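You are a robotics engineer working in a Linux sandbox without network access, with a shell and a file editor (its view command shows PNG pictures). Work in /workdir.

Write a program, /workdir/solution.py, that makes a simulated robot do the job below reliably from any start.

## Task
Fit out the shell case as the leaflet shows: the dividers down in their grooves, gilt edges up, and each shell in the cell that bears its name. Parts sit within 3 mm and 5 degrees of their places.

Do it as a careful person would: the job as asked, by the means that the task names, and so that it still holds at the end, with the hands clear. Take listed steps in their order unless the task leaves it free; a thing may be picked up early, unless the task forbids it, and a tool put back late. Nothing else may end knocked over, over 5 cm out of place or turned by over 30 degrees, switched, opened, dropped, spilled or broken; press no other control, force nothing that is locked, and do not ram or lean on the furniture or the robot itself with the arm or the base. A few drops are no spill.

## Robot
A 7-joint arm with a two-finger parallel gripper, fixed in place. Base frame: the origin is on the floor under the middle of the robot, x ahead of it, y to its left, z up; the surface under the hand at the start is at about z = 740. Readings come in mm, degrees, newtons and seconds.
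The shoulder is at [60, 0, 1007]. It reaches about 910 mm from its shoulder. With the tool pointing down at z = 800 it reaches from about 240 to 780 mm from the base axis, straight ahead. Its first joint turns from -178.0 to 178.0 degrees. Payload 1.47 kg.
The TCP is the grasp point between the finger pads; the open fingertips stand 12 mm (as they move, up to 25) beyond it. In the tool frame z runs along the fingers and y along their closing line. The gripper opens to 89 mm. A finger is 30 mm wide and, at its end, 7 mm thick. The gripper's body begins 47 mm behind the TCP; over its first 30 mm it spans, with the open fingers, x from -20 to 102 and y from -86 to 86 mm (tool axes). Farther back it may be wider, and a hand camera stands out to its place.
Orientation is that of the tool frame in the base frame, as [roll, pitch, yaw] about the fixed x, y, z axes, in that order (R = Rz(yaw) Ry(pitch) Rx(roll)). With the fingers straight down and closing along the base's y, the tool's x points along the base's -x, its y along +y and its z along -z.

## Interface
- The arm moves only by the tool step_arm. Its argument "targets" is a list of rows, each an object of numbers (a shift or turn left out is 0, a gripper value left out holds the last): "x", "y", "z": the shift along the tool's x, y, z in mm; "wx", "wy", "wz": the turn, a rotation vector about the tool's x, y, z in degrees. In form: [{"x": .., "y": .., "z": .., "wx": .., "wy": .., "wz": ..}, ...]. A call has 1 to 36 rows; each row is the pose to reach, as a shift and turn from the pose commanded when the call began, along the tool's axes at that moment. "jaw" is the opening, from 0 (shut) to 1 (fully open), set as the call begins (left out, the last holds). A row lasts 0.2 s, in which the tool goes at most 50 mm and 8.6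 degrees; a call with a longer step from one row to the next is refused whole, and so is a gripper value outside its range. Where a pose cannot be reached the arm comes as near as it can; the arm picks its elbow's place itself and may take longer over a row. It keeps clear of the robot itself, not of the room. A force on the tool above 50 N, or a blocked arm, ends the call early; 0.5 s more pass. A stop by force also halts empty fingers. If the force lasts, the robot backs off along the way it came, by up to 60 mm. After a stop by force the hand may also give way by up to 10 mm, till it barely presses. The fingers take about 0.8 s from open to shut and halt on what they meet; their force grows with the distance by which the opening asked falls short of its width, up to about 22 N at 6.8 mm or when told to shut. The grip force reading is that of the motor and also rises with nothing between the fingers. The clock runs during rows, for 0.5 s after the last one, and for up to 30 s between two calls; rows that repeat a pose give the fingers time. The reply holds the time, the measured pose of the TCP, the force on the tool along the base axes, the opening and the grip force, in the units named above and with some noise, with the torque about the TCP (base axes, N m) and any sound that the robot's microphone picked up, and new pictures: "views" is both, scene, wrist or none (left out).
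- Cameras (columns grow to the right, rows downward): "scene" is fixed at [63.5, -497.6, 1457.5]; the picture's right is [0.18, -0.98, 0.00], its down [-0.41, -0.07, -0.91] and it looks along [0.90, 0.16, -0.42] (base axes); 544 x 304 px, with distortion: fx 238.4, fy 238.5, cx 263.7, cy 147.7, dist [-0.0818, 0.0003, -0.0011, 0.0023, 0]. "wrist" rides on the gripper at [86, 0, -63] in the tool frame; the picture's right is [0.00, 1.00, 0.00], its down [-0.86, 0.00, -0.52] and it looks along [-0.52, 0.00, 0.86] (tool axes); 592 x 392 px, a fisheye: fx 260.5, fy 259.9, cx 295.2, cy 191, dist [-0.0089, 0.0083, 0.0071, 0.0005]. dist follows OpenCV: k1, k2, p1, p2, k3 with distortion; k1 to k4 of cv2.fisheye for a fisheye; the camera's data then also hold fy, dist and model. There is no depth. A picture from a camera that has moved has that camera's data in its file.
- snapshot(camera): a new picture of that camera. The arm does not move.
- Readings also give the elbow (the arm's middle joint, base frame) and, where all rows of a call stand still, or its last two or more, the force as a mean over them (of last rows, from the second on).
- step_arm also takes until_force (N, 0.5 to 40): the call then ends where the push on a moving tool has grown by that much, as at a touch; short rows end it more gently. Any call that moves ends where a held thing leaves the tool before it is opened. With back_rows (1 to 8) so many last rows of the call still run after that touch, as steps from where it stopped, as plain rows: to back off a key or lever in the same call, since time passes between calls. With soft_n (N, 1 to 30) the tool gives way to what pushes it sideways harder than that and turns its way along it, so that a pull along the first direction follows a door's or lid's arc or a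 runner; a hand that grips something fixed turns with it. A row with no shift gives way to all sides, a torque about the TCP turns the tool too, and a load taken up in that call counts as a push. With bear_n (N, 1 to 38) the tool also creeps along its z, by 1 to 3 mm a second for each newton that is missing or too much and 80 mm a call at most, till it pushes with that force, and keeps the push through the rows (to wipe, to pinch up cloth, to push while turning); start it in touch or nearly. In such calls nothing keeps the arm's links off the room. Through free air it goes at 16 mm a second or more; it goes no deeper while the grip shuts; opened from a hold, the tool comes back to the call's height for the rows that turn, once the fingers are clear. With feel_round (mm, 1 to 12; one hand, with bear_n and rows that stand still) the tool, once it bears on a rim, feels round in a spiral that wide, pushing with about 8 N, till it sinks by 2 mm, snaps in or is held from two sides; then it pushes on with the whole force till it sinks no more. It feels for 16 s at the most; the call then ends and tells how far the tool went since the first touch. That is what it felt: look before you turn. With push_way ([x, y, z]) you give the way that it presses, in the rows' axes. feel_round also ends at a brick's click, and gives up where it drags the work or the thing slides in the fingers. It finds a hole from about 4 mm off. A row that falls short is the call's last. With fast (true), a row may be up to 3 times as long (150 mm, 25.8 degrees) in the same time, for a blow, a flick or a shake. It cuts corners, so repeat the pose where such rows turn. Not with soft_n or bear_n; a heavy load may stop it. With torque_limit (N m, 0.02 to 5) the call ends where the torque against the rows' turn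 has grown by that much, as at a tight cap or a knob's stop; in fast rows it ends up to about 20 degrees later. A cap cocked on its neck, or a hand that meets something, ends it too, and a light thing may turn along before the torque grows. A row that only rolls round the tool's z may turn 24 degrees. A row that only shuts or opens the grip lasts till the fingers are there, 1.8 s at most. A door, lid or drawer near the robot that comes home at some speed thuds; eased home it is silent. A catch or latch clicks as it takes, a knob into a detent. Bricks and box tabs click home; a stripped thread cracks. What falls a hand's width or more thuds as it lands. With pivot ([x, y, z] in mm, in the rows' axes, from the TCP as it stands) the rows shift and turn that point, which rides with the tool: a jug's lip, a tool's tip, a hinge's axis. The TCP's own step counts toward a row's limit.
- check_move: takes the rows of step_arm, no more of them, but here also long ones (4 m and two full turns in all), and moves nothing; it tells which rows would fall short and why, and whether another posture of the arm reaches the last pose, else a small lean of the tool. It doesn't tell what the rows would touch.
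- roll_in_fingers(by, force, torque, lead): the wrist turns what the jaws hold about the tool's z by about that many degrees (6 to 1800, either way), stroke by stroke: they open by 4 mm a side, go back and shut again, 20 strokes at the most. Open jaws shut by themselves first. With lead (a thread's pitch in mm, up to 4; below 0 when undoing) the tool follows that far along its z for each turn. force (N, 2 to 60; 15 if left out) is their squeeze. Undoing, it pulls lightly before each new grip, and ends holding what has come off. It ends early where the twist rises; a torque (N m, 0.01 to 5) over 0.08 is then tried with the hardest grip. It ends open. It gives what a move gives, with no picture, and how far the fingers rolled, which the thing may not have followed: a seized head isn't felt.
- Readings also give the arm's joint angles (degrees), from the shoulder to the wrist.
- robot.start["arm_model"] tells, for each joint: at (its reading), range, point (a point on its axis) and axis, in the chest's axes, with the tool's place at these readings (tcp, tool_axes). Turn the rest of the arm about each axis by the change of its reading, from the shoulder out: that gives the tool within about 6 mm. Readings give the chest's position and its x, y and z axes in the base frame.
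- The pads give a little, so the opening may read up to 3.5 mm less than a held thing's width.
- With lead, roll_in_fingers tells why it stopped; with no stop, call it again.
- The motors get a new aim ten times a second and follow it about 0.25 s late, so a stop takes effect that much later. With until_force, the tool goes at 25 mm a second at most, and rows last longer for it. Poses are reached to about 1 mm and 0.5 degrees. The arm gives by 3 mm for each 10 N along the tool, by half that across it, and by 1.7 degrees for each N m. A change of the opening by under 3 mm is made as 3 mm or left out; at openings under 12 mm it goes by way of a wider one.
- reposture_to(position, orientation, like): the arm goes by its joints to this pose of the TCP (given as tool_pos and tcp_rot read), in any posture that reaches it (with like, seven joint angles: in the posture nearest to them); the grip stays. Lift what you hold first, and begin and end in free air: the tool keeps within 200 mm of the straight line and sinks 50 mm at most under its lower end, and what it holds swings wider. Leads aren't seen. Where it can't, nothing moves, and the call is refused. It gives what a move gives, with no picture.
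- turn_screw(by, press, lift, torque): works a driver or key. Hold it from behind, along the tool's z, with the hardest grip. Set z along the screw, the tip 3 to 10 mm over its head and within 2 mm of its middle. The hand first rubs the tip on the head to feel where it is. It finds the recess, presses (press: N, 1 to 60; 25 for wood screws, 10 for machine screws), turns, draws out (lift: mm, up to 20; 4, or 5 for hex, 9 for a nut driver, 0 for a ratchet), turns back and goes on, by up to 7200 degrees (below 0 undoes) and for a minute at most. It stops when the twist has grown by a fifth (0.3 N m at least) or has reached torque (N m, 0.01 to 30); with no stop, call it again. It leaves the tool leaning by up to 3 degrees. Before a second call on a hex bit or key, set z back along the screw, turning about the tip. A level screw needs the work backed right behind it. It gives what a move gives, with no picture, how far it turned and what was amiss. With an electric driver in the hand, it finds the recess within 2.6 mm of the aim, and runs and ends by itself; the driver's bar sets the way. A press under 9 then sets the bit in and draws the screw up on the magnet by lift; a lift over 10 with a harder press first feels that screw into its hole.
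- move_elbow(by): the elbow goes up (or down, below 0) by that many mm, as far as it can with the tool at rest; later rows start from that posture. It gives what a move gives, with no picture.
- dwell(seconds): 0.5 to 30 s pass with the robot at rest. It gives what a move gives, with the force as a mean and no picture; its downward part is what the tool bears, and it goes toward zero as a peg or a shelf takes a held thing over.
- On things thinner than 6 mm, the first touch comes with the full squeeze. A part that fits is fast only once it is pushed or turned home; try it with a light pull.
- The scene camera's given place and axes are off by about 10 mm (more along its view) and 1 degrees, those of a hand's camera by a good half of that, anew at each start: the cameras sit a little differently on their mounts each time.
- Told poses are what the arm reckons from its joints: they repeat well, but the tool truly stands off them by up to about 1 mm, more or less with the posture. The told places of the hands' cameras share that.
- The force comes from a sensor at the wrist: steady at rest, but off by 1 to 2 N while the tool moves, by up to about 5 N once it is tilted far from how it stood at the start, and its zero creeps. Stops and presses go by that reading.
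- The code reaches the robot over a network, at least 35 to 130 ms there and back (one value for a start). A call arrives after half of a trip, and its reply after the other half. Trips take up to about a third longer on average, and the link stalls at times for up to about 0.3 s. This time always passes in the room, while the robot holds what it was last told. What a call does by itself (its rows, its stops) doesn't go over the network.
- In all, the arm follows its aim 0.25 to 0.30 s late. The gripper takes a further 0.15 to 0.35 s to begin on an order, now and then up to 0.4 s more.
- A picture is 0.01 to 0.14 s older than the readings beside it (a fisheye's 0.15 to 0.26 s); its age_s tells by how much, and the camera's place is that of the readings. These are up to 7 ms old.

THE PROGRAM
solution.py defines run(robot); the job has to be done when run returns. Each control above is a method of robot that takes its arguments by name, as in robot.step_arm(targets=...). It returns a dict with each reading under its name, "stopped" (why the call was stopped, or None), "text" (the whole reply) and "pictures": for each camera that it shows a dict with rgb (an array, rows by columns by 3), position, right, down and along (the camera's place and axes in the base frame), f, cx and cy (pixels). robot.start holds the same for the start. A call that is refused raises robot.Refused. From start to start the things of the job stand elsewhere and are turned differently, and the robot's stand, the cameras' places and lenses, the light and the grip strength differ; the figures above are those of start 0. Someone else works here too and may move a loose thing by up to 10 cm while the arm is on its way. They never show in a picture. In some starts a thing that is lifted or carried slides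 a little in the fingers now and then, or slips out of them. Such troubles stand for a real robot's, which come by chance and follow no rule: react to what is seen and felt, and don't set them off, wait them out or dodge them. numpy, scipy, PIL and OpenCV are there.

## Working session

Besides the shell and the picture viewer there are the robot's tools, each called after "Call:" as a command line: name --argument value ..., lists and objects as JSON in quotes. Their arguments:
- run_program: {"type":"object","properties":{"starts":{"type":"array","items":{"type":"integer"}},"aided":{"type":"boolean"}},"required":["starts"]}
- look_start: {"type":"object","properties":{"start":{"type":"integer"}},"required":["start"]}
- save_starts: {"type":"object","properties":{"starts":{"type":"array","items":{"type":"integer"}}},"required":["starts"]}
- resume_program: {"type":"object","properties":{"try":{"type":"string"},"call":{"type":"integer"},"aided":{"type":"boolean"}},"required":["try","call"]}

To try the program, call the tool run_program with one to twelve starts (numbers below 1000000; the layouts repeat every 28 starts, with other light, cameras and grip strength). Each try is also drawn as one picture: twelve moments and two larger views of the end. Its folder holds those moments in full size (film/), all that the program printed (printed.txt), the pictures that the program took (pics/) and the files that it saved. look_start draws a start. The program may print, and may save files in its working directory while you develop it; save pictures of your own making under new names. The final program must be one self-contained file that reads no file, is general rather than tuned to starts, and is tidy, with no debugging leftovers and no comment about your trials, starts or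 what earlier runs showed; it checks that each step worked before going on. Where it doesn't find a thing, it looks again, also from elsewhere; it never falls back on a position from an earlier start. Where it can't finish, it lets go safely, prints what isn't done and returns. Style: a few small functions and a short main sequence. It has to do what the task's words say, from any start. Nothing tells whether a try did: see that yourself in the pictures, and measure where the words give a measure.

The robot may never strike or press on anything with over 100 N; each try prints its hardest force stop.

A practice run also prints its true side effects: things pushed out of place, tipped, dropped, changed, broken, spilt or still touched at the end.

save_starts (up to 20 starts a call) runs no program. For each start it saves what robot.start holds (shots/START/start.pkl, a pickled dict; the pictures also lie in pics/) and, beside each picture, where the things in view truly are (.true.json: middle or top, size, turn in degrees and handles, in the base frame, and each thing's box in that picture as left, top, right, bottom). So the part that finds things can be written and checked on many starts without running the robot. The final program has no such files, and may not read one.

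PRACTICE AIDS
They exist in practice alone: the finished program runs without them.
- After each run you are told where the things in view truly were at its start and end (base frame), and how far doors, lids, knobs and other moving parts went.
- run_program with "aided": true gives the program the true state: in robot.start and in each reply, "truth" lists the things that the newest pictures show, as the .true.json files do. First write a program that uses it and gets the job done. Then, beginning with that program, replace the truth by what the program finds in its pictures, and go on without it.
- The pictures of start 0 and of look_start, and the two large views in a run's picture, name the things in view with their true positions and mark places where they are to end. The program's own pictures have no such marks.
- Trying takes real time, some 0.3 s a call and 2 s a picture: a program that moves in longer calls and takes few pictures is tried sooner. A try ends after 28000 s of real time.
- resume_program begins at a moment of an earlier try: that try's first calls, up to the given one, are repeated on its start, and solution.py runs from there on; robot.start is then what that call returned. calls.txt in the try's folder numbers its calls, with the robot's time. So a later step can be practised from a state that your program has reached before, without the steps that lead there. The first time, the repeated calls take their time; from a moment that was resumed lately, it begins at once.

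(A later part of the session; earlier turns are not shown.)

```bash
cd /workdir && ls src && wc -l src/*.py && cat src/a_core.py
```

```text
a_core.py
b_fit.py
c_case.py
d_div.py
d_stray.py
dev.py
e_shellsee.py
f_shellmove.py
g_fallen.py
h_place.py
x_collect.py
x_drop.py
x_dropdiv.py
x_exp.py
x_flip.py
x_grip.py
x_ins.py
x_main.py
x_nudge.py
x_prof.py
x_rec.py
x_tumble.py
x_up.py
   295 src/a_core.py
   126 src/b_fit.py
   277 src/c_case.py
   228 src/d_div.py
   261 src/d_stray.py
    70 src/dev.py
   194 src/e_shellsee.py
   236 src/f_shellmove.py
   292 src/g_fallen.py
   112 src/h_place.py
    27 src/x_collect.py
    31 src/x_drop.py
    35 src/x_dropdiv.py
    11 src/x_exp.py
    35 src/x_flip.py
    53 src/x_grip.py
    53 src/x_ins.py
    48 src/x_main.py
    48 src/x_nudge.py
    25 src/x_prof.py
    23 src/x_rec.py
    51 src/x_tumble.py
     7 src/x_up.py
  2538 total
"""Fit out the shell case: long dividers, short dividers, then the nine shells.

Lengths are in mm and angles in degrees. A pose is [x, y, z, yaw, pitch, roll]; for the tool,
yaw is the heading of its camera side, and pitch and roll lean the fingers ahead and to the left.
"""
import collections
import copy
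import itertools

import cv2
import numpy as np
from scipy import ndimage, optimize
from scipy.spatial.transform import Rotation

TABLE = 740.0
SHOULDER = np.array([60.0, 0.0, 1007.0])
FULL_GAP = 89.0
TEAL, WHITE = np.float32([86, 130, 130]), 265
UP = np.array([0.0, 0.0, 1.0, 0.0, 0.0, 0.0])


class Trouble(Exception):
    """A step did not work as planned."""


# ---------------------------------------------------------------- geometry

def wrap(angle, period=360.0):
    return (angle + period / 2) % period - period / 2


def heading(angle):
    return np.array([np.cos(np.radians(angle)), np.sin(np.radians(angle))])


def bearing(vector):
    return np.degrees(np.arctan2(vector[1], vector[0]))


def azimuth(point):
    return bearing(point[:2] - SHOULDER[:2])


def distance(a, b):
    return np.hypot(a[0] - b[0], a[1] - b[1])


def unit(vectors):
    return vectors / np.linalg.norm(vectors, axis=-1, keepdims=True)


def pose_of(x, y, z, yaw=0.0, pitch=0.0, roll=0.0):
    return np.array([x, y, z, yaw, pitch, roll], float)


def axes(pose):
    return Rotation.from_euler("ZYX", [pose[3], -pose[4], pose[5]], degrees=True).as_matrix()


def tool_axes(pose):
    return axes(pose) * [1, -1, -1]


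def to_world(pose, points):
    return np.asarray(points) @ axes(pose).T + pose[:3]


def to_local(pose, points):
    return (np.asarray(points) - pose[:3]) @ axes(pose)


def pose_from(position, frame, near=0.0):
    """The pose with these axes; of the yaws that are full turns apart, the one nearest to near."""
    yaw, pitch, roll = Rotation.from_matrix(frame).as_euler("ZYX", degrees=True)
    return pose_of(*position, near + wrap(yaw - near), -pitch, roll)


def compose(a, b):
    """The pose b, given in the frame a, as a pose in the frame that a is given in."""
    return pose_from(to_world(a, b[:3]), axes(a) @ axes(b), a[3] + b[3])


def inverse(pose):
    return pose_from(to_local(pose, np.zeros(3)), axes(pose).T, -pose[3])


def relative(frame, pose):
    return compose(inverse(frame), pose)


def moved(pose, ahead=0.0, left=0.0, up=0.0, turn=0.0):
    """The pose shifted level along and across its heading, raised and turned."""
    shift = ahead * heading(pose[3]) + left * heading(pose[3] + 90)
    return pose + pose_of(*shift, up, turn)


def turned_about(pose, pivot, angle):
    return compose(pose_of(*pivot[:2], 0, angle), pose - pose_of(*pivot[:2], 0))


def aligned(pose, yaw):
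    """The pose, or the same turned end for end, whichever heads nearer to the yaw."""
    turn = yaw + wrap(pose[3] - yaw, 180) - pose[3]
    return moved(pose, turn=turn) * np.r_[1, 1, 1, 1, [heading(turn)[0]] * 2]


def unwound(pose):
    """The same tool pose, with the yaw that keeps the last joint nearest to its middle."""
    return pose + pose_of(0, 0, 0, azimuth(pose) + wrap(pose[3] - azimuth(pose)) - pose[3])


def tip_length(gap):
    """How far the fingertips stand beyond the TCP; they swing on links of 55 mm."""
    return np.sqrt(55.0 ** 2 - ((gap - 18) / 2) ** 2) - 29.7


def reachable(pose, spare=0.0):
    """Whether the arm takes this tool pose, elbow up and clear of its limits, with some to spare."""
    frame = tool_axes(pose)
    fingers = frame[:, 2]
    flange = pose[:3] - 247 * fingers - SHOULDER
    forearm = unit(flange)
    for _ in range(4):
        offset = unit(forearm - (forearm @ fingers) * fingers)
        wrist = flange - 76 * offset
        span, out = np.linalg.norm(wrist), np.hypot(*wrist[:2])
        bend = np.arccos(np.clip((span ** 2 + 351.2 ** 2 - 297.7 ** 2) / (702.4 * span), -1, 1))
        slope = np.arctan2(wrist[2], out) - bend - np.radians(12.7)
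        forearm = np.r_[wrist[:2] / out * np.cos(slope), np.sin(slope)]
    near = azimuth(pose) - pose[3]
    last_joint = near + wrap(-bearing(offset @ frame) - near)
    return (160 + spare < span < 642 - spare and out > 115 + spare and abs(last_joint) < 162
            and forearm @ fingers < np.cos(np.radians(14 + spare)) and offset @ flange > 0)


# ---------------------------------------------------------------- pictures

def balanced(rgb):
    """The picture with its exposure and colour cast evened out on the teal table.

    The camera flattens its highlights, so these change less than the darker values.
    """
    red, green, blue = rgb.transpose(2, 0, 1)
    table = (green > 40) & (green > 1.2 * red) & (np.abs(blue - green) < 0.14 * green)
    if table.sum() < 2000:
        return rgb
    gain = np.log(1 - TEAL / WHITE) / np.log(1 - np.median(rgb[table], axis=0) / WHITE)
    return WHITE * (1 - (1 - rgb / WHITE) ** gain)


class View:
    """A picture of the hand camera; mount is the camera's pose in the tool's frame."""

    def __init__(self, reply, mount):
        self.data = reply["pictures"]["wrist"]
        self.rgb = balanced(self.data["rgb"].astype(np.float32))
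        self.tool, self.gap = measured_pose(reply), reply["finger_gap"]
        self.remount(mount)

    def remount(self, mount):
        camera = compose(self.tool, mount)
        self.mount, self.position, self.frame = mount, camera[:3], axes(camera)

    def project(self, points):
        local = (points - self.position) @ self.frame
        radius = np.hypot(local[..., 0], local[..., 1]) + 1e-9
        angle = np.arctan2(radius, local[..., 2])
        scale = angle * np.polyval([*self.data["dist"][::-1], 1], angle ** 2) / radius
        focal, middle = [self.data["f"], self.data["fy"]], [self.data["cx"], self.data["cy"]]
        return local[..., :2] * scale[..., None] * focal + middle

    def sees(self, points):
        """Which points lie inside the picture and not behind the hand."""
        pixels = self.project(points)
        height, width = self.rgb.shape[:2]
        inside = (pixels[..., 1] > 3) & (pixels[..., 1] < height - 58)
        inside &= np.hypot(pixels[..., 0] - width / 2, pixels[..., 1] - height / 2) < 0.47 * width
        eye = to_local(self.tool, self.position)
        ray = to_local(self.tool, points) - eye
        for front in (17.0, -17.0):
            part = (front - eye[0]) / np.minimum(ray[..., :1], -1e-6)
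            hit = eye + ray * part
            side, above_tip = np.abs(hit[..., 1]) - self.gap / 2, hit[..., 2] + tip_length(self.gap)
            inside &= ~((part[..., 0] < 1) & (above_tip > -3) & (side > -5)
                        & (side < np.where(above_tip > 36, 60, 16)))
        return inside

    def colours(self, points):
        return sample(self.rgb, self.project(points))


def sample(image, pixels):
    pixels = pixels.astype(np.float32)
    return cv2.remap(image, pixels[..., 0], pixels[..., 1], cv2.INTER_LINEAR)


def grid(pose, half_x, half_y, step):
    """A raster of points in the pose's plane; columns run along its x, rows along its y."""
    x, y = np.meshgrid(np.arange(-half_x, half_x + step / 2, step),
                       np.arange(-half_y, half_y + step / 2, step))
    return to_world(pose, np.dstack([x, y, 0 * x]))


# ---------------------------------------------------------------- the arm

def measured_pose(reply):
    frame = Rotation.from_euler("xyz", reply["tcp_rot"], degrees=True).as_matrix() * [1, -1, -1]
    place = np.array(reply["tool_pos"])
    return pose_from(place, frame, azimuth(place) - reply["joint angles"][6])


def told_mount(reply):
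    camera = reply["pictures"]["wrist"]
    frame = np.array([camera[key] for key in ("right", "down", "along")]).T
    return relative(measured_pose(reply), pose_from(camera["position"], frame))


class Arm:
    """Moves the tool to poses in the base frame; aim is the pose last commanded."""

    def __init__(self, robot):
        self.robot, self.reply = robot, robot.start
        self.aim, self.mount = self.pose, told_mount(self.reply)

    @property
    def pose(self):
        return measured_pose(self.reply)

    @property
    def gap(self):
        return self.reply["finger_gap"]

    @property
    def force(self):
        return np.array(self.reply["force"])

    @property
    def holding(self):
        return self.gap > 3 and self.reply["grip_force"] > 8

    def follow(self, poses, **options):
        """Run the poses as the rows of one call. True if the call was stopped early."""
        frame, rows = tool_axes(self.aim), []
        for pose in poses:
            turn = Rotation.from_matrix(frame.T @ tool_axes(pose)).as_rotvec(degrees=True)
            shift = (pose - self.aim)[:3] @ frame
            rows.append(dict(zip(("x", "y", "z", "wx", "wy", "wz"), np.r_[shift, turn].tolist())))
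        self.reply = self.robot.step_arm(targets=rows, **options)
        stopped = self.reply["stopped"] is not None
        way = np.concatenate([np.linspace(*row, 50) for row in zip([self.aim, *poses], poses)])
        self.aim = way[np.linalg.norm(way - self.pose, axis=1).argmin() if stopped else -1]
        if np.any(np.abs(self.pose - self.aim) > [6, 6, 6, 3, 3, 3]):
            self.aim, stopped = self.pose, True
        elif "bear_n" in options:
            self.aim = self.pose
        return stopped

    def slide(self, goal, step=40.0, **options):
        """Go straight to the goal, by at most step a row. True if stopped on the way."""
        change = goal - self.aim
        count = max(np.linalg.norm(change[:3]) / step, np.abs(change[3:]).sum() / 8, 1)
        poses = np.linspace(self.aim, goal, int(np.ceil(count)) + 1)[1:]
        return any(self.follow(poses[i:i + 20], **options) for i in range(0, len(poses), 20))

    def go(self, goal, step=40.0, **options):
        if self.slide(goal, step, **options):
            raise Trouble(f"the arm stopped on its way: {self.reply['stopped']}")

    def feel_down(self, goal, beyond, force=3.0):
        """Come down on the goal, or up to beyond it. Gives how far over it something was met."""
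        for height, step in ((5, 3), (-beyond, 1.5)):
            if self.aim[2] > goal[2] + height:
                if self.slide(goal + height * UP, step, until_force=force):
                    break
        return self.pose[2] - goal[2]

    def open_to(self, gap, pose=None):
        poses = [self.aim if pose is None else pose] * 2
        self.follow(poses, jaw=float(np.clip(gap / FULL_GAP, 0, 1)))

    def straighten(self):
        """Take the present pose anew with the elbow up, in line with the shoulder and the hand."""
        way = azimuth(self.aim)
        like = [way, 10, 0, 120, 0, 50, wrap(way - self.aim[3])]
        try:
            self.reply = self.robot.reposture_to(position=self.reply["tool_pos"],
                                                 orientation=self.reply["tcp_rot"],
                                                 like=np.float64(like).tolist())
        except self.robot.Refused:
            return
        self.aim = self.pose

    def look(self):
        self.follow([self.aim] * 2, views="wrist")
        return View(self.reply, self.mount)
```

```bash
cd /workdir && cat src/d_stray.py
```

```text
# ---------------------------------------------------------------- a divider that has slipped out

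WOOD = paint((0.14, -0.29, 4.8), (0.12, 0.14, 1.0))


def rack_boxes(middle):
    """The rack's plate and its two rails."""
    return [box(middle, 83, 95, 6)] + [box(moved(middle, x), 8, 95, 15) for x in (-75, 75)]


def hidden_by(view, boxes):
    """Which pixels show these boxes."""
    mask = np.zeros(view.rgb.shape[:2], np.uint8)
    for (pose, half), part in itertools.product(boxes, np.linspace(-1, 1, 7)):
        for pixel in view.project(grid(pose + part * half[2] * UP, *half[:2], 3)).reshape(-1, 2):
            cv2.circle(mask, np.int32(pixel + 0.5), 4, 1, -1)
    return mask > 0


class Overlay:
    """Several views laid over each other, with the pale wood and gilt that are not accounted for.

    Each image holds where these show, and what speaks for a wooden face and for a gilt one.
    """

    def __init__(self, views, rack, dividers):
        self.views, self.images = views, []
        for view in views:
            clear = ~hidden_by(view, dividers) & (view.rgb.max(axis=-1) > 35)
            gilt, bare = gold(view.rgb) * clear, clear & ~hidden_by(view, rack)
            body = np.maximum(np.minimum(1.5 * WOOD(view.rgb), 1) * bare, gilt)
            wooden = (body - 0.5) * bare
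            self.images.append(np.float32(np.dstack([body, wooden, wooden + 3 * gilt - 0.5 * clear])))

    def colours(self, points):
        return np.mean([sample(image[..., 0], view.project(points))
                        for view, image in zip(self.views, self.images)], axis=0)

    def sees(self, points):
        return True

    def settle(self, kind, pose):
        """The pose of a divider's middle, near this one, that explains most; with its score."""
        x, across = np.meshgrid(np.linspace(-1, 1, 99) * HALF_LENGTH[kind], np.linspace(-0.9, 0.9, 7))
        faces = []
        for side in (-1, 1):
            faces += [(np.dstack([x, 3 * side + 0 * x, 14 * across]), [0, 28 * side, 0], 1),
                      (np.dstack([x, 3 * across, 14 * side + 0 * x]), [0, 0, 6 * side], 1 + (side > 0))]

        def placed(change):
            return compose(pose, change * [3, 1, 1, 0.5, 0.5, 5])

        def loss(change):
            place, score = placed(change), 0
            frame = axes(place)
            for view, image in zip(self.views, self.images):
                sight = unit((view.position - place[:3]) @ frame * [0, 1, 1])
                for points, normal, channel in (face for face in faces if sight @ face[1] > 0):
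                    pixels = view.project(points @ frame.T + place[:3])
                    score += sight @ normal * sample(image, pixels)[..., channel].mean()
            return -score / len(self.views)

        best = optimize.minimize(loss, np.zeros(6), options={"maxiter": 20}, jac=lambda change: [
            loss(change + step / 2) - loss(change - step / 2) for step in np.eye(6)])
        return -best.fun, placed(best.x)


def ring_views(bench, place):
    views = [bench.look_down(place, 270)]
    for way in azimuth(place) + np.arange(-150, 151, 60):
        spot = moved(pose_of(*place[:2], 0, way), 140)
        views.append(bench.look_down(spot, 240, (5, 15, 25, 33), [way, azimuth(place)]))
    return views


def locate_divider(bench, kind):
    """The pose of the middle of the divider that left the hand, however it lies."""
    bench.arm.open_to(FULL_GAP)
    pattern = divider_pattern(kind, np.float32, 24)
    for place in (bench.left_at, bench.rack_middle, bench.case):
        overlay = Overlay(ring_views(bench, place), rack_boxes(bench.rack_middle), bench.standing)
        score, rough = best_of(search(overlay, pattern, pose_of(*place[:2], z), (170, 170), 3,
                                      range(0, 180, 2)) for z in range(745, 800, 10))
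        if score > 0.2:
            score, body = best_of(overlay.settle(kind, rough + pose_of(0, 0, 0, 0, 0, roll))
                                  for roll in range(-150, 180, 60))
            dbg('  stray', round(score, 2), body); TRUE_DIV(bench, kind, body)
            if score > 0.3:
                return body
    raise Trouble(f"the {kind} divider is not to be seen")


def cross_grips(bench, body):
    """Ways to grip the divider across from above, however it is rolled: cost, gap, tool pose."""
    around = walls(bench.case, False) + bench.standing + rack_boxes(bench.rack_middle)[1:]
    width = np.abs(heading(body[5])) @ [6, 28]
    for along, pitch, room in itertools.product(range(-90, 91, 15), (0, 15, 30), (24, 16, 8)):
        spot = to_world(body, [along, 0, 0])
        low = max(spot[2] - 7, TABLE) + 15 * heading(pitch)[1]
        tips = pose_of(*spot[:2], low, aligned(body, azimuth(spot))[3], pitch)
        tool = unwound(compose(tips, tip_length(width + room) * UP))
        free = min(clearance(tool, gap, around) for gap in (width, width + room))
        if free > 0.5 and all(bench.allows(tool + up * UP, width + room) for up in (0, 60)):
            yield abs(along) + pitch - 3 * room - 15 * min(free, 4), width + room, tool


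def shove_divider(bench, kind, body):
    """Push the divider out of a narrow place along its length, with the shut fingers."""
    arm, line = bench.arm, aligned(body, azimuth(body))
    for pitch, side in itertools.product((0, 20, 40), (1, -1)):
        end = to_world(line, [side * (HALF_LENGTH[kind] + 25), 0, 0])
        tips = pose_of(*end[:2], max(end[2] - 3, TABLE + 1.5) + 15 * heading(pitch)[1], line[3], pitch)
        start = unwound(compose(tips, tip_length(0) * UP))
        if all(bench.allows(moved(start, way, 0, up), 0) for way in (0, -100 * side) for up in (0, 50)):
            arm.open_to(0)
            bench.travel(start + 45 * UP, CRUISE)
            if arm.feel_down(start, 0) < 3:
                arm.slide(moved(arm.aim, -100 * side), 5, until_force=6)
                dbg('  shoved', side, pitch, arm.pose - start, arm.force)
                arm.slide(moved(arm.aim, 3 * side))
                bench.left_at = moved(line, -90 * side)
                return withdraw(arm)
            withdraw(arm)
    raise Trouble(f"there is no way to take hold of the {kind} divider")


def pinch_pose(bench, body, spare=0):
    """For a divider that lies flat and raised: its hinge, and a grip on it that leans halfway over.

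    One finger is then under the gilt edge. None if there is no such grip.
    """
    side = np.sign(body[5])
    around = walls(bench.case, False) + bench.standing + rack_boxes(bench.rack_middle)
    hinge = moved(np.r_[body[:4], 0, 48 * side], 0, 14 * side, -1)
    for pitch, turn in itertools.product((0, 15), (0, 180)):
        tool = unwound(compose(hinge, compose(pose_of(0, 0, 2, turn, pitch), tip_length(52) * UP)))
        way = [compose(tool, up * UP) for up in (0, 15, 45)]
        if all(bench.allows(pose, 52, spare) and clearance(pose, 52, around) > 2 + spare for pose in way):
            return hinge, tool
    return None


def resting_poses(bench, kind):
    """Poses on top of the case in which a divider is well supported and askew to all grooves."""
    props = walls(bench.case, False) + bench.standing
    yaws = [bench.case[3] + turn for turn in range(0, 360, 15) if turn % 90]
    yaws.sort(key=lambda yaw: abs(wrap(yaw - azimuth(bench.case))))
    for yaw, place in itertools.product(yaws[:10], np.random.permutation(patch(96, 84, step=12))):
        rest = pose_of(*to_world(bench.case, place), yaw)
        points = grid(rest, HALF_LENGTH[kind] - 12, 24, 3)
        borne = np.any([np.all(np.abs(to_local(pose, points)[..., :2]) < half[:2], axis=-1)
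                        for pose, half in props], axis=0)
        if borne[:, :22].any(axis=1).all() and borne[:, -22:].any(axis=1).all():
            yield rest


def lay_on_case(bench, kind, body, roll):
    """Lay the held divider, whose middle has this pose, across the case with this roll."""
    arm, grip = bench.arm, relative(body, bench.arm.aim)
    for rest in resting_poses(bench, kind):
        goal = rest + pose_of(0, 0, np.abs(heading(roll)) @ [14, 3], 0, 0, roll)
        tool = unwound(compose(goal, grip))
        if all(bench.allows(tool + up * UP) for up in (0, 50)) and (
                abs(roll) < 80 or pinch_pose(bench, goal, 3)):
            break
    else:
        raise Trouble(f"there is no place to lay the {kind} divider")
    arm.go(arm.aim + 15 * UP, 5)
    bench.travel(tool + 25 * UP, RIM + 70)
    height = arm.feel_down(tool, 10, 4)
    dbg('  put down', round(height, 1), arm.gap, arm.force)
    bench.left_at, bench.stood = goal, rest + 28 * UP
    arm.open_to(arm.gap + 10)
    arm.go(arm.aim + 35 * UP, 10)


def raise_divider(bench, kind, hinge, tool):
    """Tip the flat divider up into the closing fingers, and stand it across the case."""
    arm = bench.arm
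    arm.open_to(52)
    bench.travel(compose(tool, 45 * UP), RIM + 100)
    arm.go(tool, 3, until_force=5)
    arm.open_to(16)
    arm.go(tool + 8 * UP, 2)
    close_on(bench, 0, f"the {kind} divider")
    dbg('  pinched', arm.gap, arm.force)
    lay_on_case(bench, kind, aligned(compose(hinge, 14 * UP), tool[3]), 0)


def carry_divider(bench, kind, body, gap, tool):
    """Grip the divider across and lay it on the case, flat or on edge as the fingers turn it.

    One that they turn gilt edge down is let go at a slant, so that it falls flat.
    """
    arm = bench.arm
    arm.open_to(gap)
    bench.travel(tool + 40 * UP, CRUISE)
    height = arm.feel_down(tool, 0)
    dbg('  across', round(height, 1), round(gap), arm.force)
    if height > 12:
        raise Trouble(f"the fingers came down on something by the {kind} divider")
    arm.slide(arm.aim + 0.7 * (height > 1) * UP)
    close_on(bench, 0, f"the {kind} divider")
    dbg('  got', arm.gap, arm.force)
    body = aligned(body, tool[3])
    roll = 90 * np.sign(body[5]) if arm.gap > 15 else 0
    lay_on_case(bench, kind, np.r_[body[:5], roll], roll or 30 * (abs(body[5]) > 90))


def regain_divider(bench, kind):
    """Get the divider that left the hand to stand upright again; gives the pose of its gilt edge."""
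    for _ in range(6):
        bench.arm.open_to(FULL_GAP)
        divider = measure_divider(bench.look_down(bench.stood, 240), kind, bench.stood)
        if divider is not None:
            return divider
        body = locate_divider(bench, kind)
        flat = abs(abs(body[5]) - 90) < 25 and abs(body[4]) < 1 and abs(body[2] - RIM - 2) < 3
        pinch = flat and pinch_pose(bench, np.r_[body[:2], RIM + 3, body[3:]])
        ways = sorted(cross_grips(bench, body), key=lambda way: way[0] + np.random.uniform(0, 30))
        if pinch:
            raise_divider(bench, kind, *pinch)
        elif ways:
            carry_divider(bench, kind, body, *ways[0][1:])
        else:
            shove_divider(bench, kind, body)
    raise Trouble(f"the {kind} divider cannot be stood up again")


def fit_divider(bench, index):
    """Set a divider into its groove, until it is seen and felt to be down in it."""
    kind, groove = GROOVES[index]
    arm = bench.arm
    for _ in range(4):
        arm.open_to(FULL_GAP)
        view, seat = find_case(bench), compose(bench.case, groove)
        line = to_world(seat, patch(HALF_LENGTH[kind] - 10, 1))[None]
        if gold(view.colours(line)[view.sees(line)]).mean() > 0.5 and pressed_home(bench, kind, groove):
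            bench.stood = None
            return
        if bench.stood is None:
            divider, others = pick_divider(bench, kind, groove, len(GROOVES) - index)
            others += [(name, compose(bench.case, pose)) for name, pose in GROOVES[:index]]
            bench.standing = [box(pose, HALF_LENGTH[name], 3, RIM - TABLE) for name, pose in others]
        else:
            divider = regain_divider(bench, kind)
        grip = plan_divider(bench, kind, divider, groove)
        if grip is None:
            raise Trouble(f"the {kind} divider is out of reach")
        grip_divider(bench, kind, divider, grip, gripping_pose(bench, divider, grip))
        bench.stood = divider
        arm.go(arm.aim + 15 * UP, 5)
        arm.go(arm.aim + 35 * UP, 15)
        DROP(bench, kind, groove, grip)
        lower_divider(arm, aim_divider(bench, kind, groove, grip))
        bench.left_at = arm.pose
        arm.open_to(14)
        withdraw(arm)
    raise Trouble(f"the {kind} divider is not down in its groove")
```

```bash
cd /workdir && cat src/d_div.py src/x_main.py src/dev.py src/x_dropdiv.py; cat t2.py
```

```text
# ---------------------------------------------------------------- the dividers

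HALF_LENGTH = {"long": 122.5, "short": 104.5}
GROOVES = [("long", pose_of(0, 34.5, 0)), ("long", pose_of(0, -34.5, 0)),
           ("short", pose_of(40.5, 0, 0, 90)), ("short", pose_of(-40.5, 0, 0, 90))]
DIVIDER_GAP, SLOT_PITCH, RACK = 28.0, 48.0, (90, 100)


def divider_pattern(kind, like=gold, flank=9):
    half = HALF_LENGTH[kind]
    pattern = [(like, 0.6, patch(half, 0))]
    for side in (-1, 1):
        pattern += [(like, -0.3, patch(half, 0, y=flank * side)),
                    (like, 0.2, patch(6, 0, x=(half - 9) * side)),
                    (like, -0.2, patch(6, 1, x=(half + 10) * side))]
    return pattern


def gilt_stretches(kind):
    """From where to where the edge is gilt; the notches cut it into three on a long divider."""
    half = HALF_LENGTH[kind]
    return np.reshape([-half, *[-44, -37, 37, 44] * (kind == "long"), half], (-1, 2))


def divider_edges(kind):
    edges = []
    for start, end in gilt_stretches(kind):
        edges += [edge((start + 3, y, 0), (end - 3, y, 0), (0, -y / 3, 0), GILT) for y in (-3, 3)]
        edges += [edge((x, -1, 0), (x, 1, 0), (inward, 0, 0), GILT)
                  for x, inward in ((start, 1), (end, -1))]
    return lambda eye: np.concatenate(edges)


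def shows_gilt(view, kind, pose):
    """Whether the gilt edge is in view, and begins and ends where it should."""
    line = patch(HALF_LENGTH[kind] + 10, 0, step=1)
    bounds, points = gilt_stretches(kind).ravel(), to_world(pose, line)
    colours = view.colours(points[None])[0]
    telling = view.sees(points) & (np.abs(line[:, :1] - bounds).min(axis=1) > 2)
    telling &= ndimage.minimum_filter1d(colours.max(axis=1), 9) > 35
    wrong = np.where(np.searchsorted(bounds, line[:, 0]) % 2, gold(colours) < 0.1, gold(colours) > 0.5)
    return telling.mean() > 0.3 and np.sum(wrong & telling) < 3


def measure_divider(view, kind, near):
    """The pose of the middle of the gilt edge, if a divider of this kind stands near there."""
    score, rough = search(view, divider_pattern(kind), near, (30, 12), 1.5, np.arange(-3, 3.1, 0.75))
    for start in (near, rough) * int(score > 0.25):
        pose = fit([view], divider_edges(kind), start, LEVEL, (8, 5, 3))[1]
        if shows_gilt(view, kind, pose):
            return pose
    return None


def spot_rack(view, case):
    """Roughly the pose of one of the dividers that stand outside the case."""
    score, line = search(view, divider_pattern("short"), *WHOLE_TABLE, 3, range(0, 180, 2),
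                         lambda points: ~in_case(case, points))
    return line if score > 0.35 else None


def racked_dividers(bench, count):
    """The kinds and poses of the dividers in the rack, from the nearest to the farthest."""
    found = []
    for height in (240, 290, 200):
        line = bench.seek("the rack", lambda view: spot_rack(view, bench.case), bench.rack)
        view, found = bench.look_down(line, height), []
        line = search(view, divider_pattern("short"), line, (30, 24), 2, range(-8, 9))[1]
        for slot in range(-3, 4):
            for kind in HALF_LENGTH:
                pose = measure_divider(view, kind, moved(line, left=SLOT_PITCH * slot))
                if pose is not None and not in_case(bench.case, pose[:3]):
                    found.append((kind, pose))
                    break
        if len(found) >= count:
            break
    if found:
        bench.rack = np.mean([pose for _, pose in found], axis=0)
    return sorted(found, key=lambda item: distance(item[1], SHOULDER))


def divider_grips():
    """Tool poses in a divider's frame, the handiest first."""
    grips = []
    for offset, pitch in itertools.product((13, 6, 0, -8, -20, -30, -45, -60), range(0, 41, 5)):
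        lean = pose_of(offset, 0, -23 if offset > -50 else -17, 0, pitch)
        grip = compose(lean + 15 * np.sin(np.radians(pitch)) * UP, tip_length(6) * UP)
        grips.append((abs(pitch - 24) + abs(offset - 13 + pitch / 3), grip))
    return [grip for _, grip in sorted(grips, key=lambda item: item[0])]


def gripping_pose(bench, divider, grip, obstacles=()):
    """A tool pose that holds the divider so, from either end, with room to lift it; or None."""
    poses = [unwound(compose(moved(divider, turn=turn), grip)) for turn in (0, 180)]
    for pose in sorted(poses, key=lambda pose: abs(pose[3] - azimuth(pose))):
        if bench.allows(pose) and bench.allows(pose + 60 * UP) and clearance(pose, 14, obstacles) > 2:
            return pose
    return None


def seating_pose(bench, kind, groove, grip):
    around = walls(bench.case, False) + walls(bench.case)[6:] * (kind == "short")
    return gripping_pose(bench, compose(bench.case, groove), grip, around)


def plan_divider(bench, kind, divider, groove):
    """A grip that suits both where the divider stands and its groove; or None."""
    return next((grip for grip in divider_grips() if gripping_pose(bench, divider, grip) is not None
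                 and seating_pose(bench, kind, groove, grip) is not None), None)


def grip_divider(bench, kind, divider, grip, pose):
    """Measure the divider once more from just over the tool pose, and take hold of it."""
    arm = bench.arm
    arm.open_to(50)
    divider = measure_divider(bench.look_from(pose + 60 * UP), kind, divider)
    if divider is None:
        raise Trouble(f"the {kind} divider is no longer where it was")
    pose = compose(aligned(divider, pose[3]), grip)
    arm.open_to(DIVIDER_GAP)
    arm.go(pose + 30 * UP)
    arm.go(pose, 3, until_force=5)
    close_on(bench, 0, f"the {kind} divider")


def turn_rack(bench, handle, angles):
    """Turn the rack on the spot, by the first of the angles that suits, holding a short divider."""
    side = np.sign(to_local(handle, bench.rack_middle[:3])[1])
    middle = moved(handle, left=1.5 * SLOT_PITCH * side)
    for angle, grip in itertools.product(angles, divider_grips()):
        start = gripping_pose(bench, handle, grip)
        turns = np.linspace(0, angle, 20)
        if start is not None and all(bench.allows(turned_about(start, middle, t)) for t in turns):
            grip_divider(bench, "short", handle, grip, start)
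            stopped = bench.arm.follow([turned_about(bench.arm.aim, middle, t) for t in turns[1:]],
                                       until_force=12)
            bench.rack_turn += bench.arm.aim[3] - bench.taken_at[3]
            bench.arm.open_to(DIVIDER_GAP)
            withdraw(bench.arm)
            if not stopped:
                return
            break
    raise Trouble("the rack cannot be turned")


def pick_divider(bench, kind, groove, left):
    """The farthest divider of this kind in the rack, which holds so many; and the others there.

    A rack that is partly out of reach is turned, and turned back before the last one is taken.
    """
    for _ in range(4):
        racked = racked_dividers(bench, left)
        divider = next((pose for name, pose in racked[::-1] if name == kind), None)
        if divider is None:
            raise Trouble(f"there is no {kind} divider in the rack")
        middle = bench.rack if left == len(GROOVES) else bench.rack_middle
        aside = to_local(divider, middle[:3])[1]
        bench.rack_middle = moved(divider, left=aside - wrap(aside - SLOT_PITCH / 2, SLOT_PITCH))
        if len(racked) == 1 and abs(bench.rack_turn) > 8:
            turn_rack(bench, divider, [-bench.rack_turn])
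        elif plan_divider(bench, kind, divider, groove) is None:
            turn_rack(bench, racked[0][1], [
                angle for angle in sorted(range(-90, 91, 10), key=abs)[1:] if all(
                    plan_divider(bench, name, turned_about(pose, bench.rack_middle, angle * share),
                                 groove) is not None
                    for name, pose in racked for share in (0.65, 1))])
        else:
            return divider, [item for item in racked if item[1] is not divider]
    raise Trouble(f"the {kind} divider is out of reach")


def aim_divider(bench, kind, groove, grip):
    """Bring the held divider just over its groove; gives the tool pose that seats it."""
    arm, held = bench.arm, inverse(grip)
    for _ in range(3):
        pose = seating_pose(bench, kind, groove, grip)
        if pose is None:
            break
        bench.travel(pose + 45 * UP, RIM + 55)
        view = arm.look()
        if not sees_case(bench, view):
            find_case(bench)
            continue
        divider = fit([view], divider_edges(kind), compose(view.tool, held), [4, 2, 0, 1, 0, 0],
                      (10, 5, 3))[1]
        held = relative(view.tool, divider)
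        dbg('held', compose(grip, held), arm.gap)
        pose = compose(aligned(compose(bench.case, groove), pose[3]), inverse(held))
        arm.go(pose + 33 * UP, 10)
        return pose
    raise Trouble(f"the {kind} divider cannot be brought over its groove")


def lower_divider(arm, seat):
    """Lower the divider into its groove, trying a little to each side where it catches."""
    shifts = np.array([(0, 0.6, 0, 0), (0.7, 0, 0, 0), (0, 0.4, 0, 0.3), (0, 0.4, 0, -0.3),
                       (0, 1.3, 0, 0), (1.5, 0, 0, 0), (2.5, 0, 0, 0)])
    for shift in [(), *(side * shift for shift in shifts for side in (1, -1))]:
        pose = moved(seat, *shift)
        arm.slide(pose + min(arm.aim[2] + 2.5 - seat[2], 33) * UP)
        arm.slide(pose - UP, 1, until_force=2.2)
        if 2 < arm.pose[2] - seat[2] < 20:
            dbg('  push', round(arm.pose[2] - seat[2], 1))
            arm.slide(pose - UP, 1, until_force=7)
        dbg('  lower', shift, round(arm.pose[2] - seat[2], 1), arm.reply['force'], arm.reply['ft_torque'])
        if not arm.holding:
            break
        if arm.pose[2] < seat[2] + 5:
            return
    raise Trouble("the divider does not go into its groove")


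def pressed_home(bench, kind, groove):
    """Press on the gilt edge with shut fingers. True if it is level with the rim."""
    arm = bench.arm
    seats = (seating_pose(bench, kind, groove, grip) for grip in divider_grips())
    seat = next((seat for seat in seats if seat is not None), None)
    if seat is None:
        raise Trouble(f"the {kind} divider is out of reach in the case")
    touch = seat + (RIM - to_world(seat, [-15, 0, -tip_length(0)])[2]) * UP
    arm.open_to(0)
    bench.travel(touch + 15 * UP, CRUISE)
    height = arm.feel_down(touch, 5, 8)
    withdraw(arm)
    dbg('pressed', round(height, 1))
    return -4.5 < height < 2


# ---------------------------------------------------------------- the job

def attempt(bench, step, *arguments, tries=3):
    """Run a step, anew after any trouble. Gives its result; raises the last trouble."""
    for left in reversed(range(tries)):
        try:
            return step(bench, *arguments)
        except (Trouble, bench.arm.robot.Refused) as trouble:
            dbg('TROUBLE', trouble)
            let_go(bench)
            if not left:
                raise Trouble(trouble) from None


def lay_out_shells(bench):
    """Go through the shells until a whole round moves none of them. Gives what is still amiss."""
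    survey(bench)
    source = np.mean(list(bench.shells.values()), axis=0)
    order = sorted(SHELLS, key=lambda shell: -distance(shell_place(bench.case, shell), source))
    for _ in range(5):
        dbg('ROUND')
        settled, amiss = True, []
        for shell in order:
            try:
                settled &= attempt(bench, place_shell, shell, tries=2)
            except Trouble as trouble:
                amiss.append(f"the {shell.name} is not in its place ({trouble})")
        if settled:
            return amiss
        for kind, groove in GROOVES[2:]:
            attempt(bench, pressed_home, kind, groove)
    return amiss + ["the shells that were moved last are not checked again"]


def run(robot):
    bench = Bench(robot)
    try:
        attempt(bench, get_bearings)
        for index in range(len(GROOVES)):
            attempt(bench, fit_divider, index)
        bench.divided = True
        amiss = lay_out_shells(bench)
    except Trouble as trouble:
        amiss = [f"the case is not fitted out ({trouble})"]
    bench.arm.slide(np.r_[bench.arm.aim[:2], max(bench.arm.aim[2], CRUISE), bench.arm.aim[3:]])
    print("Not done: " + "; ".join(amiss) if amiss else "The case is fitted out.")

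# ---- development hooks
import pickle, traceback
LOG = []
np.set_printoptions(precision=1, suppress=True, linewidth=200)
DBG = open('dbg.txt', 'w')
SPY = []
def dbg(*a): print(SPY[0].n, *a, file=DBG, flush=True)
def truth(arm, name):
    return next((q for q in arm.reply.get('truth') or [] if name in q['name']), None)
PEEKING = False
def PEEK(arm, shell, what):
    if PEEKING:
        arm.follow([arm.aim] * 2, views='wrist'); t = truth(arm, shell.name); dbg('  peek', what, t and (t['centre'], t['tilt']), arm.gap)
DROP = globals().get('DROP', lambda *a: None)
def TRUE_DIV(bench, kind, body):
    T = [q for _, r in LOG[-7:] for q in r.get('truth') or [] if kind + ' divider' in q['name']]
    if T:
        t = min(T, key=lambda q: np.linalg.norm(body[:3] - q['centre']) + abs(wrap(body[3] - q['yaw'], 180)))
        dbg('   true', t['centre'], t['yaw'], t['tilt'], t['foot_top_z'], 'err', to_local(pose_of(*t['centre'], t['yaw']), body[:3]), round(wrap(body[3] - t['yaw'], 180), 1))
KNOWN={'stopped','text','t','tool_pos','tcp_rot','force','ft_torque','finger_gap','grip_force','joint angles','elbow','chest position','chest axes','pictures','truth','mean force',"joints allow a turn about the tool's z of",'arm_model'}
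class Spy:
    def __init__(s, robot):
        s._r = robot; s.start = robot.start; s.Refused = robot.Refused; s.n = 0; s.out = open('calls_log.txt', 'w')
        LOG.append(('start', robot.start)); SPY[:] = [s]
    def __getattr__(s, name):
        f = getattr(s._r, name)
        def g(**kw):
            import sys
            fr = sys._getframe(1).f_locals
            r = f(**kw); s.n += 1
            st = [x.name for x in traceback.extract_stack()[:-1] if x.name not in ('follow', 'g', 'go', 'slide', '<genexpr>')]
            st = st[len(st) - st[::-1].index('run'):] if 'run' in st else st
            if 'tool_pos' in r:
                print(s.n, r['t'], '>'.join(st[-3:]), np.round(measured_pose(r), 1).tolist(), 'e', (np.round(measured_pose(r) - fr['poses'][-1], 1)[:4].tolist() if 'poses' in fr else ''), 'F', r['force'], r['ft_torque'], 'g', r['finger_gap'], r['grip_force'], 'j', [round(j) for j in r['joint angles']], {k: v for k, v in kw.items() if k not in ('targets', 'views')}, (r['stopped'] or '')[:60], [(k[:40], str(v)[:90]) for k, v in r.items() if k not in KNOWN and not k.startswith('stopped')] or '', file=s.out, flush=True)
            if 'held thing left' in (r.get('stopped') or ''): dbg('LOST', r['t'], '>'.join(st[-3:]), measured_pose(r), 'gap', r['finger_gap'])
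            for q in r.get('truth') or []:
                key = (q['name'], q['tilt'] // 6)
                if q['tilt'] > 5 and ('shell' in q['name'] or 'divider' in q['name'] or 'star' in q['name']) and 'leaflet' not in q['name'] and key not in TILTS: TILTS.add(key); dbg('TILT', q['name'], q['centre'], q['yaw'], q['tilt'])
            if BENCH: STATES[s.n] = state_of(BENCH[0])
            if r.get('pictures'): LOG.append(((s.n, st), dict(r, mount=fr['self'].mount.copy())))
            return r
        return g
BENCH, STATES, TILTS, BACKS = [], {}, set(), {}
_told = told_mount
def told_mount(reply): return np.zeros(6) if 'STATE' in globals() else _told(reply)
_init = Bench.__init__
def _bench_init(self, robot):
    _init(self, robot); BENCH[:] = [self]
    if 'STATE' in globals():
        for k, v in STATE.items():
            if k == 'shells': self.shells = {q: np.array(v[q.name]) for q in SHELLS if q.name in v}
            elif k == 'backs': self.backs = {q: np.float32(v[q.name]) for q in SHELLS if q.name in v}
            elif k == 'fallen': self.fallen = {q for q in SHELLS if q.name in v}
            elif k == 'in_hand': self.in_hand = next((q for q in SHELLS if q.name == v), None)
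            elif k == 'standing': self.standing = [(np.array(p), np.array(h)) for p, h in v]
            elif k == 'mount': setattr(self.arm, k, np.array(v))
            else: setattr(self, k, np.array(v) if isinstance(v, list) else v)
        self.arm.aim = self.arm.pose
Bench.__init__ = _bench_init
def state_of(b):
    L = lambda v: np.round(v, 3).tolist() if isinstance(v, (np.ndarray, np.floating)) else v
    d = {k: L(v) for k, v in vars(b).items() if k not in ('arm', 'shells', 'fallen', 'in_hand', 'backs', 'standing')}
    return dict(d, standing=[(L(p), L(h)) for p, h in b.standing], backs={q.name: BACKS.setdefault(id(v), np.round(v, 2).tolist()) for q, v in b.backs.items()}, fallen=[q.name for q in b.fallen], in_hand=b.in_hand and b.in_hand.name, mount=L(b.arm.mount), shells={q.name: L(v) for q, v in b.shells.items()})
_run = run
def run(robot):
    try:
        _run(Spy(robot))
    finally:
        pickle.dump(LOG, open('log.pkl', 'wb')); pickle.dump(STATES, open('states.pkl', 'wb'))


def attempt(bench, step, *arguments, tries=3):
    """Run a step, anew after any trouble. Gives its result; raises the last trouble."""
    for left in reversed(range(tries)):
        try:
            return step(bench, *arguments)
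        except (Trouble, bench.arm.robot.Refused) as trouble:
            dbg('TROUBLE', trouble)
            let_go(bench)
            if not left:
                raise Trouble(trouble) from None



DROPPED = set()
def DROP(bench, kind, groove, grip):
    key = tuple(groove)
    if key in DROPPED: return
    DROPPED.add(key); arm = bench.arm
    rng = np.random.default_rng(int(abs(bench.case[0] * 100)) + len(DROPPED))
    goal = seating_pose(bench, kind, groove, grip) + 45 * UP
    part = rng.uniform(0, 1)
    start = arm.aim.copy()
    way = goal - start; step = 30 / np.linalg.norm(way[:3]); step = min(step, 7 / (np.abs(way[3:]).sum() + 1))
    bench.travel(start + max(part - step, 0) * way, 0)
    arm.follow([start + min(max(part - step, 0) + k * step, 1) * way for k in (1, 2, 3)], jaw=0.25)
    dbg('DROPPED', kind, round(part, 2))
    raise Trouble('dropped')
def run(robot):
    bench = Bench(robot); arm = bench.arm
    get_bearings(bench)
    try:
        for index in range(4): attempt(bench, fit_divider, index, tries=4); dbg('SEATED', index)
    except Trouble as e: print('FAILED', e)
from lib import *
import json,glob,time
class B(Bench):
    def __init__(s): pass
for s in range(28):
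    ds=glob.glob(f'runs/*_start{s}/states.pkl')+glob.glob(f'runs/*_start{s+308}/states.pkl')+glob.glob(f'runs/*_start{s+280}/states.pkl')
    st=[v for d in ds for v in pickle.load(open(d,'rb')).values() if v.get('case') and v.get('leaflet') and v.get('rack_middle')]
    b=B(); b.case=np.array(st[-1]['case']); b.leaflet=np.array(st[-1]['leaflet']); b.rack_middle=np.array(st[-1]['rack_middle'])
    out=[]; t0=time.time()
    for i,(kind,g) in enumerate(GROOVES):
        b.standing=[box(compose(b.case,p),HALF_LENGTH[n],3,34) for n,p in GROOVES[:i]]
        o=[]
        for roll in (90,-90):
            r=next((r for r in resting_poses(b,kind) if pinch_pose(b,r+pose_of(0,0,3,0,0,roll),3)),None)
            o.append(None if r is None else round(wrap(r[3]-azimuth(b.case))))
        out.append(o)
    print(s,b.case[[0,1,3]].round(),out,round(time.time()-t0))
```

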